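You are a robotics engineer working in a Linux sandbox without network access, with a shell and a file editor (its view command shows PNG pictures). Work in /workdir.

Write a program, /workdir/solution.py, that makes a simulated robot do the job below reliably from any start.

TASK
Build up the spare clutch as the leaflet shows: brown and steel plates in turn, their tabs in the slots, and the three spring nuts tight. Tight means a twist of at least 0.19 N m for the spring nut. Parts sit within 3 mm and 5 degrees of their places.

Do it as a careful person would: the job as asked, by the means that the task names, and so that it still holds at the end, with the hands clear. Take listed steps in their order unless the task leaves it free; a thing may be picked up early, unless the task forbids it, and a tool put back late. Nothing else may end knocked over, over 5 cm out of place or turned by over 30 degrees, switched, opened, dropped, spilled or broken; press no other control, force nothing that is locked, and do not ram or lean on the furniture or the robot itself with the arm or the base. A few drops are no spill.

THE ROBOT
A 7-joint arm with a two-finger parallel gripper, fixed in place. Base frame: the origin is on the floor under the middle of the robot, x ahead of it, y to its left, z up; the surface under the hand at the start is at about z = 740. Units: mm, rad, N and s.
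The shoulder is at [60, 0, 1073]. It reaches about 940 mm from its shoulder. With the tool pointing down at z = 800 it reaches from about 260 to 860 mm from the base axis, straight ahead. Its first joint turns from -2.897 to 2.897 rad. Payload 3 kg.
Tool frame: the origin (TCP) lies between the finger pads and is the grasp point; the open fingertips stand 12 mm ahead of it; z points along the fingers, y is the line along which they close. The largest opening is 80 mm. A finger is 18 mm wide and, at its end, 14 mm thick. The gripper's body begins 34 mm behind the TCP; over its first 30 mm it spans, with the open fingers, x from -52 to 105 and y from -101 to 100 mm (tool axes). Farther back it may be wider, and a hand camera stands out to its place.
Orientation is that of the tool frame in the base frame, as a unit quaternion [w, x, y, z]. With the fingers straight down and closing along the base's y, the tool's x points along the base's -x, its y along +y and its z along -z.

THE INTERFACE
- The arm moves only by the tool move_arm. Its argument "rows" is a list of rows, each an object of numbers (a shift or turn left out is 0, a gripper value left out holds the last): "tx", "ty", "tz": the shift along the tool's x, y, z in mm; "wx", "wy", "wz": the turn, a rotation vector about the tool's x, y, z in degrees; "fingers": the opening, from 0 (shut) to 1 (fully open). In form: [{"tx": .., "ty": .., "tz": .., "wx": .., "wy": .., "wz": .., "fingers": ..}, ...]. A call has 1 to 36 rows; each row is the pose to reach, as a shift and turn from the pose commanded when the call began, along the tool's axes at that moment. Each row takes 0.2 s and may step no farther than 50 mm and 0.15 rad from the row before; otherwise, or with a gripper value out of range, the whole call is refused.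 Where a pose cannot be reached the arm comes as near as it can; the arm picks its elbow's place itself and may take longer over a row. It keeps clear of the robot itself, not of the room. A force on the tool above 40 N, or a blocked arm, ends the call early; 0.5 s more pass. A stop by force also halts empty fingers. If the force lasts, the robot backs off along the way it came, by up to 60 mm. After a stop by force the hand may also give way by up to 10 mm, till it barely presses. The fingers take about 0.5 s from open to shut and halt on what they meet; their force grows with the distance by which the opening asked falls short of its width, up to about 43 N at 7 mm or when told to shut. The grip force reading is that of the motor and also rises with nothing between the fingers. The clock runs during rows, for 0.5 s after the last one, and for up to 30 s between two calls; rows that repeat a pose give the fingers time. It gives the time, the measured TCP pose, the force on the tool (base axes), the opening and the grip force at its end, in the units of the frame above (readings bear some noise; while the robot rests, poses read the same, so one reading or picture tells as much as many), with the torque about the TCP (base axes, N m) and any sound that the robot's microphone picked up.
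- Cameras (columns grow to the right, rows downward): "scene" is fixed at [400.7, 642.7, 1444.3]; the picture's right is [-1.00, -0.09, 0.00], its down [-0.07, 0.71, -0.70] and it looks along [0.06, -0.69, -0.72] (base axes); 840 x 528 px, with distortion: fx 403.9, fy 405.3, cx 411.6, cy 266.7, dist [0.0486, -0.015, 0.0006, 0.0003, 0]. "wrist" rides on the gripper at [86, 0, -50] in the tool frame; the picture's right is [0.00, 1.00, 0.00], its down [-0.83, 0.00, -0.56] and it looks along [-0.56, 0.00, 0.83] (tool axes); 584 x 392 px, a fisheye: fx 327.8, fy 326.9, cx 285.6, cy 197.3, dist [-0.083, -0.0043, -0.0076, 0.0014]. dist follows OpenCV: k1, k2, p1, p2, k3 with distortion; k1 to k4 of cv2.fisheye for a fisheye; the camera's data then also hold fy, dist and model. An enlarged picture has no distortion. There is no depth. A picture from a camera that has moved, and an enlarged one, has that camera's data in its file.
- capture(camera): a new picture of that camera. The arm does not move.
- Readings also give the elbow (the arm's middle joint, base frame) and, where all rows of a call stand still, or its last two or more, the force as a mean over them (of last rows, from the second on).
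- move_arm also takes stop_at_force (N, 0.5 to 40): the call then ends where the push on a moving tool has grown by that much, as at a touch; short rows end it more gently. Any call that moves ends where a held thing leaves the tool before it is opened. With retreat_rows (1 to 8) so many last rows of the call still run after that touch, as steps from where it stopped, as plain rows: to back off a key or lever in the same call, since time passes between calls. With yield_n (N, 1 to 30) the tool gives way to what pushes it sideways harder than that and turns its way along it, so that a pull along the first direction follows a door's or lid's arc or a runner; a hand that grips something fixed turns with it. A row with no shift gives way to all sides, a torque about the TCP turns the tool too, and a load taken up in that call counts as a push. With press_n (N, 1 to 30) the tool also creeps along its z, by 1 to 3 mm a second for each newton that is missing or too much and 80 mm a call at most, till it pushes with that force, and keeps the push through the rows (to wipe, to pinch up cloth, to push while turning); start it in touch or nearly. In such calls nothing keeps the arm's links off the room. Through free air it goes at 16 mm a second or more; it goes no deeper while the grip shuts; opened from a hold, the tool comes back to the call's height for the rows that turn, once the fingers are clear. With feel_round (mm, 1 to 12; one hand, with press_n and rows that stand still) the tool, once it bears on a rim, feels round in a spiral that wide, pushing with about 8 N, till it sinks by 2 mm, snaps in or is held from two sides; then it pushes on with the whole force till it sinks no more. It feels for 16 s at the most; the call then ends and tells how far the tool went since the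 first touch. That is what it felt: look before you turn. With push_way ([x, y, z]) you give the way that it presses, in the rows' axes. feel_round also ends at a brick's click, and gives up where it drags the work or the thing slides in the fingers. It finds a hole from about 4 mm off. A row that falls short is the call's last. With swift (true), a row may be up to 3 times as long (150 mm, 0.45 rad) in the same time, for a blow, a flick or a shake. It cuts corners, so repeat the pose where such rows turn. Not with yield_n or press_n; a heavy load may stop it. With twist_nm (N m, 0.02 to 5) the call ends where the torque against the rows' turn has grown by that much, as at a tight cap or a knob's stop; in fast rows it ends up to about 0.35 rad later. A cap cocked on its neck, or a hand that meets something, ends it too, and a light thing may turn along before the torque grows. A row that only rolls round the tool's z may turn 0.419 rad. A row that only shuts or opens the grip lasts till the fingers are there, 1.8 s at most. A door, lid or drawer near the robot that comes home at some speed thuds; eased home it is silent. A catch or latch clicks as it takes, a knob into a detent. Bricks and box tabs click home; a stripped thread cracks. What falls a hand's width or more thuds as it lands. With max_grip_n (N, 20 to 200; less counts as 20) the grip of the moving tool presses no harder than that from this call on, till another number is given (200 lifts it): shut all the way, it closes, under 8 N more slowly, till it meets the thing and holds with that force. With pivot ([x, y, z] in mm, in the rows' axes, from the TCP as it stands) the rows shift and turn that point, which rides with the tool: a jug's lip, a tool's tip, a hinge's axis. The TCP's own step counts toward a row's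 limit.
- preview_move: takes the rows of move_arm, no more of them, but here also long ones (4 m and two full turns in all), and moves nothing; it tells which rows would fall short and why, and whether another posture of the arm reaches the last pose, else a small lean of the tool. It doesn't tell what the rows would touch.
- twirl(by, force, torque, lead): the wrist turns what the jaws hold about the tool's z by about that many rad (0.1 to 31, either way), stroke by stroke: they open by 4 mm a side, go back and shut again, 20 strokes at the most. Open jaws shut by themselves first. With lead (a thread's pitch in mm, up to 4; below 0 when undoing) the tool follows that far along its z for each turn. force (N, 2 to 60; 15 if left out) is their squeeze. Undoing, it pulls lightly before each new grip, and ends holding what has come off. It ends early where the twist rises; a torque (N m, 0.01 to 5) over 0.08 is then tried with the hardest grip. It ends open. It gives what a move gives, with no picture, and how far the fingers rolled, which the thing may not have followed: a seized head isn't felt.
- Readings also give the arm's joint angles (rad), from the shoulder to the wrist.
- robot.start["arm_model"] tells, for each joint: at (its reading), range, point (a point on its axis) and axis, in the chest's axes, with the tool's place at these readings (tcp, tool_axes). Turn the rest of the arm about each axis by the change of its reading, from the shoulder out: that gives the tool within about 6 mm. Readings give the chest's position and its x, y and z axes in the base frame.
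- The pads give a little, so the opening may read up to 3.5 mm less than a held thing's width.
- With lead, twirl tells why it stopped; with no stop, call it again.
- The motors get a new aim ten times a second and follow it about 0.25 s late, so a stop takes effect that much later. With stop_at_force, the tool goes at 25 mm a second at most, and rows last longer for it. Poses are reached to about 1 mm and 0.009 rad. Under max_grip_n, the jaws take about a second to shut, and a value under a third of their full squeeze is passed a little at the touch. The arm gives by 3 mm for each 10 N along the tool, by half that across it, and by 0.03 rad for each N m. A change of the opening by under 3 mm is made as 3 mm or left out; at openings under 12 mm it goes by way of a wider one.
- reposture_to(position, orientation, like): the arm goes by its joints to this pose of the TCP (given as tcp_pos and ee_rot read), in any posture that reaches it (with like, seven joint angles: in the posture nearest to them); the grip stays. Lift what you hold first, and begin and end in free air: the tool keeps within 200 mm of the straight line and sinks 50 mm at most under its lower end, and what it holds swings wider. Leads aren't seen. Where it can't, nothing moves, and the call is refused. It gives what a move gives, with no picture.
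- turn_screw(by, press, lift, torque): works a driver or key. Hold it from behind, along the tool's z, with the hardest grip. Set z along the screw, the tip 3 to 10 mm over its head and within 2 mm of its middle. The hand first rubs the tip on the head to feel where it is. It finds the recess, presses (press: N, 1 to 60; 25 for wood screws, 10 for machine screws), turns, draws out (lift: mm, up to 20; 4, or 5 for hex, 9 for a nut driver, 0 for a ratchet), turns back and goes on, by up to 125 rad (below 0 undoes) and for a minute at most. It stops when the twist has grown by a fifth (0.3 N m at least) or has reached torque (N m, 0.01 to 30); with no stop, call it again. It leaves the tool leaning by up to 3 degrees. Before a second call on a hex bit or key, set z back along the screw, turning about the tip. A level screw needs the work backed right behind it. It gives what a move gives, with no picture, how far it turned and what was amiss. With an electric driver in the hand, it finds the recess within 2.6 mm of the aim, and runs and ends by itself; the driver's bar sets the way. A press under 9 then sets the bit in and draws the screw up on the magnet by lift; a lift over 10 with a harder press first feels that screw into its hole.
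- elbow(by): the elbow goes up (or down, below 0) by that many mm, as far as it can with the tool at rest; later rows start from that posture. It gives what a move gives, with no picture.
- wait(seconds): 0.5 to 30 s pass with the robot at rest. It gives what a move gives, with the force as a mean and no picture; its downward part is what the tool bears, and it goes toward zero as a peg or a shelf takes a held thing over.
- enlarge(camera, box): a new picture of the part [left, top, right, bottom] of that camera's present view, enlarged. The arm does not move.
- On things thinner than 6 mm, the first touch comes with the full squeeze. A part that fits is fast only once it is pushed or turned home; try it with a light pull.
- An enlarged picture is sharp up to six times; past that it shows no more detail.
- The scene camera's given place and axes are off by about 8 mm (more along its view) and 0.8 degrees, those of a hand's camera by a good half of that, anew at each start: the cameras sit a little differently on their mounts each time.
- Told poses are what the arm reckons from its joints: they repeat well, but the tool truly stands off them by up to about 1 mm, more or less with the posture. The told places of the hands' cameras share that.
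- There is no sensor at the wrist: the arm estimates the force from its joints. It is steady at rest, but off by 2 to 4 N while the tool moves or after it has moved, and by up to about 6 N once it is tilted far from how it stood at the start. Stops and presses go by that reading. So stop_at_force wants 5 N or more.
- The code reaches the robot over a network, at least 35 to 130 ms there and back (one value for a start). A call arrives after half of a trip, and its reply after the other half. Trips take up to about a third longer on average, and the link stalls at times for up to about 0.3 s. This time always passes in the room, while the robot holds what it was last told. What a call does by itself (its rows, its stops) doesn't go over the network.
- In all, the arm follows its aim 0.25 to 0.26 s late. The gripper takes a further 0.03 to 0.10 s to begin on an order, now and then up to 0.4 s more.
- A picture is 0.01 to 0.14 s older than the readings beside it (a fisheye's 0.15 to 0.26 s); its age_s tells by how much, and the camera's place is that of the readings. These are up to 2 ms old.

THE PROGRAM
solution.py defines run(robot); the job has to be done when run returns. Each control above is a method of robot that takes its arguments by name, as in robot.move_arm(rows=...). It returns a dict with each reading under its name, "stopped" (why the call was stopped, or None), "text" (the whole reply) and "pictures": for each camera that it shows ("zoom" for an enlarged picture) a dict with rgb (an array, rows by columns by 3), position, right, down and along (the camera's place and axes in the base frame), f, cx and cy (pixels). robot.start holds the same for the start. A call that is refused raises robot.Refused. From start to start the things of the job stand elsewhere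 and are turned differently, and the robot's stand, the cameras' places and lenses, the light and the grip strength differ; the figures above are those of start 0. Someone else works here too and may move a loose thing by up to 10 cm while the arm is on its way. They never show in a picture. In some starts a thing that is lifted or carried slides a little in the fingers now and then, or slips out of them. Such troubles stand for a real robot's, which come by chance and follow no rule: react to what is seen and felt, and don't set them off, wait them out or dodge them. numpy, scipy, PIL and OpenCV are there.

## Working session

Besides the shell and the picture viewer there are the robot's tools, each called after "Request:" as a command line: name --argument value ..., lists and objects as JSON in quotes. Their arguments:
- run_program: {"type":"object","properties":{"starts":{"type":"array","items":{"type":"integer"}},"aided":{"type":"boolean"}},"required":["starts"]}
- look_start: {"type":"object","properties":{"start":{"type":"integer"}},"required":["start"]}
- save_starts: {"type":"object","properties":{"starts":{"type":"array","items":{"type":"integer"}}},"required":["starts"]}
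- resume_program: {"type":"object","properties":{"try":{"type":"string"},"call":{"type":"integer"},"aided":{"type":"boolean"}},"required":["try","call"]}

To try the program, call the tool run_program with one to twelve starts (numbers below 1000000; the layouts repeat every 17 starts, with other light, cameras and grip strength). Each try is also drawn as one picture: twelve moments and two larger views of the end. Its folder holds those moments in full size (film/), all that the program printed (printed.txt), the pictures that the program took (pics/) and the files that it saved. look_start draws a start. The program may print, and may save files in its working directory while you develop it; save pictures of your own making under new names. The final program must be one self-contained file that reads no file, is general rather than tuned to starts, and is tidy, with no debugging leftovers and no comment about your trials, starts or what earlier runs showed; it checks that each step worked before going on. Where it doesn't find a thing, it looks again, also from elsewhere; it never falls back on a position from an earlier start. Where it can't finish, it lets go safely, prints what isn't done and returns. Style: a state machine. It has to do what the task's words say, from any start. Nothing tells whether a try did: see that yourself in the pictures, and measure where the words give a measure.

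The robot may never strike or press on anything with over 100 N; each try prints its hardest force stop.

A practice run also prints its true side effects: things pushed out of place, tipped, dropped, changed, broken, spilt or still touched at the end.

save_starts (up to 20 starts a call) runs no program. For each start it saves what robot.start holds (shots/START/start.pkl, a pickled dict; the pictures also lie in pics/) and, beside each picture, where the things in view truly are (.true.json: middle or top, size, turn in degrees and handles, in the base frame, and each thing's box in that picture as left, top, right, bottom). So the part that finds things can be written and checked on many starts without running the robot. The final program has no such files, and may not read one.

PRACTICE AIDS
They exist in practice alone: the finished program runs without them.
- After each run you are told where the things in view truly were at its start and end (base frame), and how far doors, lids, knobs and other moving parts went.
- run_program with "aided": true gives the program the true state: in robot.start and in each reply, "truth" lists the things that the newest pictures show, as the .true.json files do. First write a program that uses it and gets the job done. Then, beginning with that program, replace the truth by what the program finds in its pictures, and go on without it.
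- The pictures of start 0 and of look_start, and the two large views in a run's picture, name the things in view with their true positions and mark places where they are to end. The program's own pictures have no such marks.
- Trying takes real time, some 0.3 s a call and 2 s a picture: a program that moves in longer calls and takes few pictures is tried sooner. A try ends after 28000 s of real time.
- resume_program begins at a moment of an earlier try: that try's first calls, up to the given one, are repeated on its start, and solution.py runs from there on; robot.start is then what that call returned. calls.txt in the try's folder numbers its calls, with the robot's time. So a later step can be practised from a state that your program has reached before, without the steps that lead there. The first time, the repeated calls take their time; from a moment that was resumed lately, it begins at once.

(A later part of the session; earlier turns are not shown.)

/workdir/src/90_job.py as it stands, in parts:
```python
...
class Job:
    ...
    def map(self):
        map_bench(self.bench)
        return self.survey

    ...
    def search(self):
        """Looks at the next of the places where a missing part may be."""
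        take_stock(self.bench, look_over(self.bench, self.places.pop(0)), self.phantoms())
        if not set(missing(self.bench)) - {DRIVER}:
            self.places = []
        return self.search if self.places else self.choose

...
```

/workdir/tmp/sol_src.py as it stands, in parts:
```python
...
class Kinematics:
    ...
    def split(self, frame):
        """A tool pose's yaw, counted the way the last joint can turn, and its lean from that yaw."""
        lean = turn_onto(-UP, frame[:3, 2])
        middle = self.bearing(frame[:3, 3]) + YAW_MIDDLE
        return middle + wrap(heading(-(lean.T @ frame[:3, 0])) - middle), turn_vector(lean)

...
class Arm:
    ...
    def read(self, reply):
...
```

```bash
cd /workdir && cat > summ.py <<'EOF'
import sys,glob,re
for d in sorted(glob.glob(f'/workdir/runs/{sys.argv[1]}*'),key=lambda d:int(d.split('start')[-1])):
    L=open(d+'/printed.txt').read().split('\n'); n=int(d.split('start')[-1])
    print('==',d.split('/')[-1],'layout',n%17,'|',[l for l in L if l.strip()][-1][:70])
    st=''; last=None
    for l in L:
        if l.startswith('['): st=l
        hit=l.startswith('Setback') or '!!' in l or 'Error' in l
        if 'moved in hand' in l:
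            v=[float(x) for x in re.findall(r'-?\d+\.\d*',l)]
            hit=max(map(abs,v[:3]))>1.6 or max(map(abs,v[3:6]))>4
        if 'seated short' in l: hit=float(l.split()[3])>0.8
        if 'check off' in l: hit=float(l.split()[2])>1.5 or float(l.split()[4])>3.5
        if re.search(r'#\d+ ',l): hit=float(re.search(r' q (\S+)',l).group(1))<0.5
        if hit and l!=last: print('   ',' '.join(st.split()[:6]),'|',l.strip()[:125]); last=l
EOF
python3 summ.py 020
```

```text
== 020_start17 layout 0 | The clutch is built and its three nuts are tight.
    [15] fit step 0 call 103 | seated short by 1.8 [-2.1 -0.9  4.6] False
    [58] inspect step 9 call 274 | #72 inspect spring v96 q 0.33 [ 527.4 -433.9  735.7] tilt 17.1 yaw 1.8 err [ 66.3  18.1 -13.5] tilt 0 yaw 28.0
    [58] inspect step 9 call 274 | Setback: the spring is not where it was.
    [64] fit step 9 call 298 | moved in hand [-2.93 -0.04  0.44] [-0.6 -2.4 -0. ] gap 13.8
    [64] fit step 9 call 298 | seated short by 13.9 [-0.6  0.9 -0.4] True
    [64] fit step 9 call 298 | Setback: the spring caught on its way to its seat.
== 020_start18 layout 1 | Not done: 0 of 3 nuts are tight; still to be fitted: pusher, brown pla
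    [5] pick_to_park step 0 call 49 | !! 56 move_arm stopped in row 4: the held thing left the tool; the commanded pose is now the measured one
    [5] pick_to_park step 0 call 49 | Setback: the arm stopped on its way: stopped in row 4: the held thing left the tool; the commanded pose is now the measured o
    [9] inspect step 0 call 69 | Setback: there is no way to take the pusher.
== 020_start19 layout 2 | The clutch is built and its three nuts are tight.
    [11] fit step 1 call 80 | moved in hand [ 1.37 -2.98 -2.66] [-1.   0.5  0.1] gap 13.8
    [51] park step 9 call 243 | moved in hand [-2.19 -0.3   1.79] [ 0.3  0.2 -0.4] gap 13.7
    [54] fit step 9 call 259 | seated short by 5.6 [ 1.5  2.5 -0.9] True
    [54] fit step 9 call 259 | Setback: the spring caught on its way to its seat.
    [56] fit step 9 call 268 | seated short by 1.0 [4.6 2.8 1.1] False
    [86] pick_to_fit step 12 call 473 | #111 pregrasp nut v136 q 0.05 [744.6 179.3 750.8] tilt 0.4 yaw 47.1 err [-44.4  39.4   2.2] tilt 0 yaw -160.0
    [86] pick_to_fit step 12 call 473 | Setback: the nut has moved.
== 020_start20 layout 3 | The clutch is built and its three nuts are tight.
    [26] inspect step 3 call 141 | #28 inspect pressure plate v54 q 0.49 [859.5 260.6 750.3] tilt 13.6 yaw 72.8 err [ 0.8 -0.1 -0.1] tilt 12 yaw 133.0
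    [47] fit step 6 call 224 | moved in hand [ 0.32 -0.71  3.88] [ 0.  -0.8  1.7] gap 22.1
    [99] fit step 12 call 523 | seated short by 0.9 [-0.9 -0.8  4.7] False
== 020_start21 layout 4 | The clutch is built and its three nuts are tight.
    [6] fit step 0 call 55 | !! 56 move_arm stopped in row 13: the held thing left the tool; the commanded pose is now the measured one
    [6] fit step 0 call 55 | Setback: the arm stopped on its way: stopped in row 13: the held thing left the tool; the commanded pose is now the measured 
    [22] fit step 2 call 117 | moved in hand [-1.67 -1.28  6.07] [-3.2 -0.8 -0.9] gap 14.8
    [22] fit step 2 call 117 | moved in hand [ 1.37  1.36 -1.84] [-1.4  0.4  0.3] gap 14.8
    [32] fit step 4 call 157 | !! 158 move_arm stopped in row 7: the held thing left the tool; the commanded pose is now the measured one
    [32] fit step 4 call 157 | Setback: the arm stopped on its way: stopped in row 7: the held thing left the tool; the commanded pose is now the measured o
    [58] fit step 8 call 259 | moved in hand [-1.02  0.53  0.89] [-1.1 -5.6 -0.1] gap 13.8
    [58] fit step 8 call 259 | seated short by 3.8 [-1.1  0.8 -0.4] True
    [58] fit step 8 call 259 | Setback: the spring caught on its way to its seat.
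    [60] fit step 8 call 270 | seated short by 15.4 [-2.  -0.2 -2.1] True
    [60] fit step 8 call 270 | Setback: the spring caught on its way to its seat.
    [62] fit step 8 call 279 | seated short by 4.9 [-1.6 -0.6 -0.2] True
    [62] fit step 8 call 279 | Setback: the spring caught on its way to its seat.
    [64] fit step 8 call 288 | seated short by 12.0 [1.8 0.  1.7] True
    [64] fit step 8 call 288 | Setback: the spring caught on its way to its seat.
    [69] fit step 8 call 313 | moved in hand [-0.31 -0.27  0.52] [-1.4 -4.1 -0. ] gap 14.7
    [74] fit step 9 call 335 | seated short by 14.5 [ 0.  -0.5 -0.7] True
    [74] fit step 9 call 335 | Setback: the spring caught on its way to its seat.
    [76] fit step 9 call 344 | seated short by 4.0 [-1.6 -1.7 -0.6] True
    [76] fit step 9 call 344 | Setback: the spring caught on its way to its seat.
    [78] fit step 9 call 353 | seated short by 11.6 [-1.5  0.2 -1. ] True
    [78] fit step 9 call 353 | Setback: the spring caught on its way to its seat.
    [80] fit step 9 call 362 | seated short by 12.8 [-2.8  1.3  1.6] True
    [80] fit step 9 call 362 | Setback: the spring caught on its way to its seat.
== 020_start22 layout 5 | Setback: there is no free spot for the pressure plate.
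    [9] fit step 0 call 71 | #7 held pusher v32 q 0.37 [415.8 467.9 808.5] tilt 25.2 yaw 26.8 err [ 8.2 -6.3  7. ] tilt 0 yaw -153.0
    [9] fit step 0 call 71 | moved in hand [  8.75  -4.75 -10.24] [  0.7 -25.2  -0.1] gap 14.7
    [10] park step 0 call 76 | #8 held pusher v33 q 0.30 [262.1 355.4 776.7] tilt 70.7 yaw 30.7 err [  6.7 -14.6  -2.4] tilt 11 yaw -149.0
    [10] park step 0 call 76 | moved in hand [9.4  6.17 3.81] [ -0.2 -34.5  -0.2] gap 14.7
    [10] park step 0 call 76 | Setback: the pusher is not to be made out in the fingers.
    [12] park step 0 call 80 | #9 held pusher v34 q 0.33 [263.3 364.2 784.7] tilt 32.0 yaw 30.2 err [ 9.5 -7.8  4.3] tilt 11 yaw -149.0
    [12] park step 0 call 80 | moved in hand [0.26 0.54 0.64] [0.9 4.3 0.1] gap 14.7
    [12] park step 0 call 80 | Setback: the pusher is not to be made out in the fingers.
    [14] park step 0 call 84 | #10 held pusher v35 q 0.32 [262.9 365.7 784.4] tilt 33.7 yaw 31.3 err [ 9.  -6.3  4. ] tilt 11 yaw -149.0
    [14] park step 0 call 84 | Setback: the pusher is not to be made out in the fingers.
    [16] park step 0 call 88 | #11 held pusher v36 q 0.34 [263.5 365.1 783.7] tilt 31.8 yaw 30.4 err [ 8.7 -6.9  4.3] tilt 11 yaw -149.0
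    [16] park step 0 call 88 | moved in hand [-0.34  0.53  0.97] [0.4 4.6 0.1] gap 14.7
    [17] inspect step 0 call 94 | #12 inspect pusher v38 q 0.34 [250.9 379.4 747.5] tilt 25.8 yaw 27.8 err [-0.5  2.3 -2. ] tilt 46 yaw -149.0
    [17] inspect step 0 call 94 | Setback: the pusher is not where it was.
    [23] fit step 0 call 118 | moved in hand [ 1.48 11.33  4.53] [-0.9  2.5  0. ] gap 15.0
    [23] fit step 0 call 118 | #18 held pusher v49 q 0.40 [398.1 474.7 796.3] tilt 20.3 yaw -121.2 err [ -9.    9.9 -11.3] tilt 3 yaw 95.0
    [23] fit step 0 call 118 | moved in hand [ 9.11 -2.57  5.84] [  0.2 -20.1   0.1] gap 15.0
    [23] fit step 0 call 118 | #19 held pusher v50 q 0.29 [420.3 474.3 847. ] tilt 36.1 yaw -42.4 err [ 1.4 -9.1 -6.2] tilt 18 yaw 169.0
    [23] fit step 0 call 118 | moved in hand [ -2.14 -13.45  -1.14] [ -1.5 -35.9  -0.7] gap 15.0
    [23] fit step 0 call 118 | Setback: the pusher is not to be made out in the fingers.
    [25] fit step 0 call 129 | #20 held pusher v51 q 0.33 [407.6 478.5 843.1] tilt 27.1 yaw -45.3 err [-11.3  -4.3  -9.3] tilt 18 yaw 169.0
    [25] fit step 0 call 129 | moved in hand [-3.29  0.01  1.97] [ -0.7 -26.8   0.3] gap 15.0
    [25] fit step 0 call 129 | Setback: the pusher is not to be made out in the fingers.
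    [27] fit step 0 call 133 | #21 held pusher v52 q 0.31 [420.6 474.5 847.3] tilt 38.5 yaw -41.1 err [ 1.7 -8.8 -5.9] tilt 18 yaw 169.0
    [27] fit step 0 call 133 | moved in hand [ -1.81 -13.38  -1.49] [ -1.3 -38.9  -0.8] gap 15.0
    [27] fit step 0 call 133 | Setback: the pusher is not to be made out in the fingers.
    [29] fit step 0 call 137 | #22 held pusher v53 q 0.37 [418.1 481.2 832.9] tilt 23.2 yaw -45.9 err [ -0.9  -2.7 -21.6] tilt 18 yaw 169.0
    [29] fit step 0 call 137 | moved in hand [-12.    -9.32  11.1 ] [  0.5 -23.2   0.2] gap 15.0
    [29] fit step 0 call 137 | #24 held pusher v55 q 0.39 [403.4 474.7 834.4] tilt 8.4 yaw -63.2 err [ -8.7 -10.9 -30.3] tilt 41 yaw 153.0
    [29] fit step 0 call 137 | moved in hand [-4.89  1.67 11.13] [ 0.9 -8.3  1.2] gap 15.0
    [29] fit step 0 call 137 | #26 held pusher v57 q 0.41 [404.9 476.  843.7] tilt 1.6 yaw 56.7 err [ 15.9  -2.3 -29. ] tilt 49 yaw -88.0
    [29] fit step 0 call 137 | moved in hand [-2.54  0.11 -0.16] [1.  0.4 1.1] gap 15.0
    [29] fit step 0 call 137 | moved in hand [ 6.24 -0.24 -7.75] [-0.4  7.1 -0.5] gap 15.0
    [29] fit step 0 call 137 | #29 held pusher v60 q 0.44 [410.5 476.9 791.1] tilt 4.0 yaw 56.4 err [ 16.7  -1.4 -32.6] tilt 45 yaw -86.0
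    [29] fit step 0 call 137 | moved in hand [-1.41 -1.08  5.75] [0.2 3.9 0.2] gap 14.9
    [29] fit step 0 call 137 | #30 held pusher v61 q 0.44 [410.7 476.5 793.9] tilt 2.4 yaw 56.8 err [ 16.9   1.3 -40.8] tilt 45 yaw -86.0
    [29] fit step 0 call 137 | moved in hand [-1.85 -3.18  7.52] [1.4 2.  1. ] gap 14.9
    [29] fit step 0 call 137 | #31 held pusher v62 q 0.48 [410.2 477.2 803.4] tilt 2.2 yaw 57.0 err [ 22.4  -0.2 -41.3] tilt 46 yaw -86.0
    [29] fit step 0 call 137 | moved in hand [5.03 0.72 3.66] [-1.2  1.9 -0.9] gap 14.9
    [29] fit step 0 call 137 | Setback: the pusher does not stay still in the fingers.
    [31] park step 0 call 156 | #32 held pusher v63 q 0.38 [278.3 392.2 793.7] tilt 83.9 yaw -34.8 err [ 24.4  39.7 -27.7] tilt 91 yaw 150.0
    [31] park step 0 call 156 | moved in hand [-33.07   0.72  -9.22] [  0.1 -40.    0.1] gap 14.9
    [59] fit step 5 call 270 | moved in hand [ 0.11  1.55 -2.62] [ 1.4  0.2 -0.4] gap 14.1
    [63] pick_to_fit step 6 call 285 | !! 291 move_arm stopped in row 5: the held thing left the tool; the commanded pose is now the measured one
    [63] pick_to_fit step 6 call 285 | Setback: the arm stopped on its way: stopped in row 5: the held thing left the tool; the commanded pose is now the measured o
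    [69] fit step 6 call 311 | seated short by 4.5 [-0.3 -0.6  0.2] True
    [69] fit step 6 call 311 | Setback: the pressure plate caught on its way to its seat.
    [71] fit step 6 call 319 | seated short by 4.4 [ 0.  -1.5  1. ] True
    [71] fit step 6 call 319 | Setback: the pressure plate caught on its way to its seat.
    [73] fit step 6 call 327 | seated short by 4.5 [-0.1 -0.3  0.9] True
    [73] fit step 6 call 327 | Setback: the pressure plate caught on its way to its seat.
    [75] fit step 6 call 335 | seated short by 4.7 [ 0.3 -1.   1.4] True
    [75] fit step 6 call 335 | Setback: the pressure plate caught on its way to its seat.
    [77] park step 6 call 343 | Setback: there is no free spot for the pressure plate.
== 020_start23 layout 6 | The clutch is built and its three nuts are tight.
    [36] fit step 5 call 173 | !! 174 move_arm stopped in row 10: the held thing left the tool; the commanded pose is now the measured one
    [36] fit step 5 call 173 | Setback: the arm stopped on its way: stopped in row 10: the held thing left the tool; the commanded pose is now the measured 
    [93] fit step 12 call 483 | seated short by 4.6 [ 0.5 -1.2  0.7] True
    [93] fit step 12 call 483 | Setback: the nut caught on its way to its seat.
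== 020_start29 layout 12 | The clutch is built and its three nuts are tight.
    [6] fit step 0 call 54 | moved in hand [ 3.63 12.46 -0.97] [ -1.6 -10.   -0.1] gap 14.8
    [7] park step 0 call 59 | moved in hand [ -4.34 -12.38   1.5 ] [ 1.4 10.   0.1] gap 14.8
    [10] fit step 0 call 75 | moved in hand [ 4.23 12.13 -1.  ] [ -1.8 -12.2  -0.3] gap 14.8
    [11] park step 0 call 84 | #13 held pusher v38 q 0.43 [405.6 -26.9 780.4] tilt 71.7 yaw 97.2 err [-12.8  -1.9   2.4] tilt 20 yaw -46.0
    [11] park step 0 call 84 | moved in hand [ 6.53 -1.99 -3.67] [ -0.  -39.3   0. ] gap 14.8
    [14] fit step 0 call 100 | moved in hand [ 2.97 12.7  -0.94] [ -0.8 -11.9  -0.1] gap 14.8
    [15] park step 0 call 105 | moved in hand [ -3.44 -12.65   1.26] [ 0.8 11.6  0.1] gap 14.8
    [18] fit step 0 call 121 | #24 held pusher v51 q 0.44 [581.1  -0.8 802.1] tilt 2.9 yaw -167.5 err [0.2 2.6 0.4] tilt 0 yaw 35.0
    [18] fit step 0 call 121 | seated short by 3.8 [-0.7 -1.8 -1.8] True
    [18] fit step 0 call 121 | Setback: the pusher caught on its way to its seat.
    [55] fit step 7 call 268 | seated short by 2.1 [-0.8 -1.   0.9] True
    [60] fit step 8 call 290 | moved in hand [-0.71 -0.32  0.8 ] [ 0.1 -4.6  0. ] gap 14.8
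```

```bash
cd /workdir && sed -n '4,12p' runs/020_start18/printed.txt | cut -c1-160; echo; grep -n "" runs/020_start22/printed.txt | sed -n '6,42p' | cut -c1-140
```

```text
map [337.4  591.21] [189.33 600.31 748.67] 0.7440891849893081 [645.46 214.75 748.91] 0.7631113236073976 [625.57 502.42 740.12] 0.795631557199029
[2] survey step 0 call 18 t 35 cpu 8
   stock [('nut driver', [572.0, 118.0, 760.0], 0), ('pressure plate', [659.0, 276.0, 757.0], 10), ('brown plate', [181.0, 499.0, 756.0], 1), ('brown plate', [1
[4] inspect step 0 call 45 t 98 cpu 27
    #0 inspect pusher v24 q 0.55 [798.7 299.1 747.3] tilt 89.1 yaw -70.2 err [ 0.1  0.2 -0.4] tilt 90 yaw -71.0
[5] pick_to_park step 0 call 49 t 127 cpu 31
    #1 pregrasp pusher v25 q 0.76 [798.2 298.9 746.9] tilt 89.9 yaw -71.4 err [-0.4 -0.1 -0.8] tilt 90 yaw -71.0
   grip pusher gap 14.4 of 16.0 slant 120 tilt 31 short -0.0
   !! 56 move_arm stopped in row 4: the held thing left the tool; the commanded pose is now the measured one

6:   stock [('nut driver', [528.0, 175.0, 762.0], 0), ('pressure plate', [558.0, 324.0, 757.0], 1), ('brown plate', [188.0, 771.0, 756.0], 1
7:[4] inspect step 0 call 45 t 93 cpu 27
8:    #0 inspect pusher v24 q 0.70 [673.9 439.4 748.3] tilt 90.3 yaw -53.7 err [-0.3  0.7  0.6] tilt 90 yaw 126.0
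9:[5] pick_to_park step 0 call 49 t 120 cpu 30
10:    #1 pregrasp pusher v25 q 0.78 [674.3 439.5 748. ] tilt 90.0 yaw -53.3 err [0.1 0.8 0.3] tilt 90 yaw 126.0
11:   grip pusher gap 14.7 of 16.0 slant 90 tilt 5 short -0.2
12:[6] park step 0 call 55 t 135 cpu 30
13:    #2 held pusher v26 q 0.87 [263.8 364.8 777.7] tilt 58.5 yaw 57.7 err [0.  0.7 0.5] tilt 59 yaw -173.0
14:      moved in hand [-0.07 -0.34  0.16] [ 0.  -0.5  0.3] gap 14.7
15:[7] inspect step 0 call 61 t 148 cpu 30
16:    #3 inspect pusher v28 q 0.80 [268.4 364.  748.5] tilt 47.3 yaw 4.1 err [-0.4 -0.1 -0.2] tilt 47 yaw -176.0
17:[8] pick_to_fit step 0 call 65 t 158 cpu 33
18:    #4 pregrasp pusher v29 q 0.78 [268.3 364.3 748.1] tilt 47.4 yaw 4.1 err [-0.6  0.2 -0.7] tilt 47 yaw -176.0
19:   grip pusher gap 14.7 of 16.0 slant 20 tilt 28 short 0.6
20:[9] fit step 0 call 71 t 175 cpu 33
21:      to seat: off 179.79 askew 53.69 drop 0.1 entry 7.5
22:    #5 held pusher v30 q 0.82 [407.2 477.4 845.3] tilt 0.5 yaw 26.6 err [-1.   1.1 -0.4] tilt 0 yaw -154.0
23:      moved in hand [-0.4   0.13  0.36] [-0.3 -0.2  0.1] gap 14.7
24:    #6 basket basket v31 q 0.73 [406.7 476.5 784.1] tilt 0.1 yaw 146.8 err [-0.3  0.5  0.1] tilt 0 yaw -34.0
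25:      to seat: off 43.23 askew 0.56 drop 0.0 entry 7.5
26:    #7 held pusher v32 q 0.37 [415.8 467.9 808.5] tilt 25.2 yaw 26.8 err [ 8.2 -6.3  7. ] tilt 0 yaw -153.0
27:      moved in hand [  8.75  -4.75 -10.24] [  0.7 -25.2  -0.1] gap 14.7
28:[10] park step 0 call 76 t 182 cpu 34
29:    #8 held pusher v33 q 0.30 [262.1 355.4 776.7] tilt 70.7 yaw 30.7 err [  6.7 -14.6  -2.4] tilt 11 yaw -149.0
30:      moved in hand [9.4  6.17 3.81] [ -0.2 -34.5  -0.2] gap 14.7
31:Setback: the pusher is not to be made out in the fingers.
32:[11] recover step 0 call 78 t 186 cpu 34
33:[12] park step 0 call 80 t 190 cpu 34
34:    #9 held pusher v34 q 0.33 [263.3 364.2 784.7] tilt 32.0 yaw 30.2 err [ 9.5 -7.8  4.3] tilt 11 yaw -149.0
35:      moved in hand [0.26 0.54 0.64] [0.9 4.3 0.1] gap 14.7
36:Setback: the pusher is not to be made out in the fingers.
37:[13] recover step 0 call 82 t 192 cpu 34
38:[14] park step 0 call 84 t 196 cpu 34
39:    #10 held pusher v35 q 0.32 [262.9 365.7 784.4] tilt 33.7 yaw 31.3 err [ 9.  -6.3  4. ] tilt 11 yaw -149.0
40:      moved in hand [-0.64  0.4   1.14] [-1.   2.5 -0.1] gap 14.7
41:Setback: the pusher is not to be made out in the fingers.
42:[15] recover step 0 call 86 t 199 cpu 35
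```

```bash
cd /workdir; wc -l src/*; cat src/10_geometry.py src/20_arm.py
```

```text
    95 src/10_geometry.py
   136 src/20_arm.py
   337 src/30_shapes.py
   269 src/40_vision.py
    47 src/45_calib.py
   100 src/50_layout.py
    74 src/52_parts.py
   105 src/55_terrain.py
    35 src/57_find.py
    89 src/60_bench.py
   145 src/65_setup.py
   200 src/70_plan.py
   200 src/80_hands.py
    77 src/85_nuts.py
   202 src/90_job.py
    46 src/95_dev.py
  2157 total
import collections
import functools
import itertools
import math

import cv2
import numpy as np
from scipy import ndimage, optimize, spatial
from scipy.spatial.transform import Rotation

# ----------------------------------------------------------------------------------------------
# Geometry. Poses are 4 x 4 matrices, lengths are in mm, angles in degrees.
# ----------------------------------------------------------------------------------------------

UP = np.array([0.0, 0.0, 1.0])


def pose(position=(0, 0, 0), rotation=None):
    result = np.eye(4)
    result[:3, 3] = position
    if rotation is not None:
        result[:3, :3] = rotation
    return result


def turn(x=0.0, y=0.0, z=0.0):
    """The rotation matrix of a rotation vector."""
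    return cv2.Rodrigues(np.radians([x, y, z]).astype(float))[0]


def turn_vector(rotation):
    return Rotation.from_matrix(rotation[:3, :3]).as_rotvec(degrees=True)


def turn_onto(source, target):
    """The smallest rotation that takes one direction to another."""
    axis = np.cross(source, target)
    size = np.linalg.norm(axis)
    return turn(*(axis / size * angle_between(source, target))) if size > 1e-9 else np.eye(3)


def inverse(frame):
    return pose(-frame[:3, :3].T @ frame[:3, 3], frame[:3, :3].T)


def apply(frame, points):
    return np.asarray(points, float) @ frame[:3, :3].T + frame[:3, 3]


def shifted(frame, shift):
    return pose(frame[:3, 3] + shift, frame[:3, :3])


def raised(frame, height):
    return shifted(frame, height * UP)


def unit(vector):
    return np.asarray(vector, float) / (np.linalg.norm(vector, axis=-1, keepdims=True) + 1e-12)


def angle_between(a, b):
    return math.degrees(math.atan2(np.linalg.norm(np.cross(a, b)), np.dot(a, b)))


def heading(vector):
    return math.degrees(math.atan2(vector[1], vector[0]))


def polar(radius, angle, z=0.0):
    return np.array([radius * math.cos(math.radians(angle)), radius * math.sin(math.radians(angle)), z])


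def wrap(angle, period=360.0):
    return (angle + period / 2) % period - period / 2


def tilt_of(frame):
    return angle_between(frame[:3, 2], UP)


def flat_distance(a, b):
    return math.hypot(a[0] - b[0], a[1] - b[1])


def hand_rotation(yaw, pitch=0.0):
    """Fingers down, the camera looking along yaw. A positive pitch leans the hand away from the
    camera, so that the camera rises and looks down more steeply."""
    return turn(z=yaw) @ turn(y=pitch) @ np.diag([-1.0, 1.0, -1.0])


class Setback(Exception):
    """A step did not work out; the message says how."""


# ----------------------------------------------------------------------------------------------
# The arm
# ----------------------------------------------------------------------------------------------

FULL_GAP = 80.0
FINGERTIP = 12.0
MAX_ROWS = 36
YAW_MIDDLE = 45.0       # the middle of the last joint's range, as a yaw from the arm's own heading


class Kinematics:
    """Tells whether the arm reaches a pose with some room left in every joint."""

    MARGIN = np.array([0.15, 0.1, 0.3, 0.1, 0.3, 0.25, 0.1])
    STRETCHED_ELBOW = 0.62

    def __init__(self, start):
        model = start["arm_model"]
        chest = pose(start["chest position"])
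        self.zero = np.array(model["at"])
        self.points = apply(chest, model["point"])
        self.axes = unit(model["axis"])
        self.tool = chest @ pose(model["tcp"], Rotation.from_matrix(np.array(model["tool_axes"]).T).as_matrix())
        self.shoulder = self.points[1]
        self.low, self.high = np.array(model["range"]).T + [self.MARGIN, -self.MARGIN]
        self.low[3] = self.STRETCHED_ELBOW

    def forward(self, joints):
        frame = np.eye(4)
        axes, points = np.zeros((7, 3)), np.zeros((7, 3))
        for i in range(7):
            axes[i], points[i] = frame[:3, :3] @ self.axes[i], apply(frame, self.points[i])
            rotation = cv2.Rodrigues(self.axes[i] * (joints[i] - self.zero[i]))[0]
            frame = frame @ pose(self.points[i] - rotation @ self.points[i], rotation)
        return frame @ self.tool, axes, points

    def bearing(self, position):
        return heading(position - self.shoulder)

    def split(self, frame):
        """A tool pose's yaw, counted the way the last joint can turn, and its lean from that yaw."""
        lean = turn_onto(-UP, frame[:3, 2])
        middle = self.bearing(frame[:3, 3]) + YAW_MIDDLE
        return middle + wrap(heading(-(lean.T @ frame[:3, 0])) - middle), turn_vector(lean)

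    def solve(self, frame):
        """The joint angles of an elbow-up posture at this pose, or None."""
        bearing = self.bearing(frame[:3, 3])
        yaw, lean = self.split(frame)
        joints = np.array([math.radians(bearing), 0.3, 0.0, 2.1, 0.0, 0.75, math.radians(bearing - yaw)])
        stiffness = np.array([1.0, 1.0, 0.3, 1.0, 1.0, 1.0, 1.0])
        for share in [0.0, 0.25, 0.5, 0.75] + [1.0] * 16:
            now, axes, points = self.forward(joints)
            rotation = turn(*(share * lean)) @ hand_rotation(yaw)
            error = np.r_[(frame[:3, 3] - now[:3, 3]) / 300, cv2.Rodrigues(rotation @ now[:3, :3].T)[0].ravel()]
            if share == 1.0 and np.abs(error).max() < 1e-3:
                return joints
            jacobian = np.vstack([np.cross(axes, now[:3, 3] - points).T / 300, axes.T]) * stiffness
            step = stiffness * (jacobian.T @ np.linalg.solve(jacobian @ jacobian.T + 1e-4 * np.eye(6), error))
            joints = np.clip(joints + step * min(1.0, 0.5 / np.abs(step).max()), self.low, self.high)
        return None

    def reaches(self, *frames):
        return all(self.solve(frame) is not None for frame in frames)


class Arm:
    """Moves the tool to poses in the base frame and keeps the latest readings."""

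    def __init__(self, robot):
        self.robot = robot
        self.kinematics = Kinematics(robot.start)
        self.read(robot.start)

    def read(self, reply):
        w, x, y, z = reply["ee_rot"]
        self.reply = reply
        self.pose = pose(reply["tcp_pos"], Rotation.from_quat([x, y, z, w]).as_matrix())
        self.position = self.pose[:3, 3]
        self.gap = reply["finger_gap"]
        self.force = np.array(reply.get("mean force", reply["force"]))
        return reply

    def send(self, frames, gap=None, **options):
        """Runs through the poses. Tells whether it came to the last one without a stop."""
        origin = self.pose
        for first in range(0, len(frames), MAX_ROWS):
            chunk = frames[first:first + MAX_ROWS]
            rows = []
            for frame in chunk:
                relative = inverse(origin) @ frame
                values = np.round(np.r_[relative[:3, 3], turn_vector(relative)], 3).tolist()
                rows.append(dict(zip(("tx", "ty", "tz", "wx", "wy", "wz"), values)))
                if gap is not None:
                    rows[-1]["fingers"] = float(np.clip(gap / FULL_GAP, 0.0, 1.0))
            reply = self.read(self.robot.move_arm(rows=rows, **options))
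            if reply["stopped"] or "out of reach" in reply["text"]:
                return False
            origin = chunk[-1]
        return True

    def path(self, start, goal, stride=40.0, swing=7.5):
        """Poses along a straight line that sets out and arrives gently."""
        (yaw_0, lean_0), (yaw_1, lean_1) = self.kinematics.split(start), self.kinematics.split(goal)
        shift = goal[:3, 3] - start[:3, 3]
        rows = max(np.linalg.norm(shift) / stride, (abs(yaw_1 - yaw_0) + np.linalg.norm(lean_1 - lean_0)) / swing)
        count = math.ceil(rows + 1.0)
        speeds = np.minimum(1.0, np.minimum(np.arange(count) + 0.5, count - np.arange(count) - 0.5))
        return [pose(start[:3, 3] + s * shift,
                     turn(*(lean_0 + s * (lean_1 - lean_0))) @ hand_rotation(yaw_0 + s * (yaw_1 - yaw_0)))
                for s in np.cumsum(speeds) / speeds.sum()]

    def run(self, frames, gap=None):
        """Runs through the poses and comes to rest; a stop on the way is a setback."""
        if not self.send(frames + frames[-1:] * 3, gap):
            raise Setback("the arm stopped on its way: %s" % (self.reply["stopped"] or "out of reach"))

    def go(self, goal, gap=None, stride=40.0):
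        self.run(self.path(self.pose, goal, stride), gap)

    def feel(self, goal, force=6.0, stride=2.0):
        """Creeps towards the goal. Tells whether it met something on the way."""
        return not self.send(self.path(self.pose, goal, stride, 2.0) + [goal], stop_at_force=force)

    def fingers(self, gap, **options):
        self.read(self.robot.move_arm(rows=[{"fingers": float(np.clip(gap / FULL_GAP, 0.0, 1.0))}] * 3, **options))

    def roll(self, angle, step, **options):
        """Turns the tool about its own axis, clockwise seen from behind. Tells whether it got there."""
        angles = np.linspace(0.0, angle, math.ceil(abs(angle) / step) + 1)[1:].tolist() + [angle]
        return not self.read(self.robot.move_arm(rows=[{"wz": value} for value in angles], **options))["stopped"]

    def wait(self, seconds=0.5):
        self.read(self.robot.wait(seconds=seconds))
```

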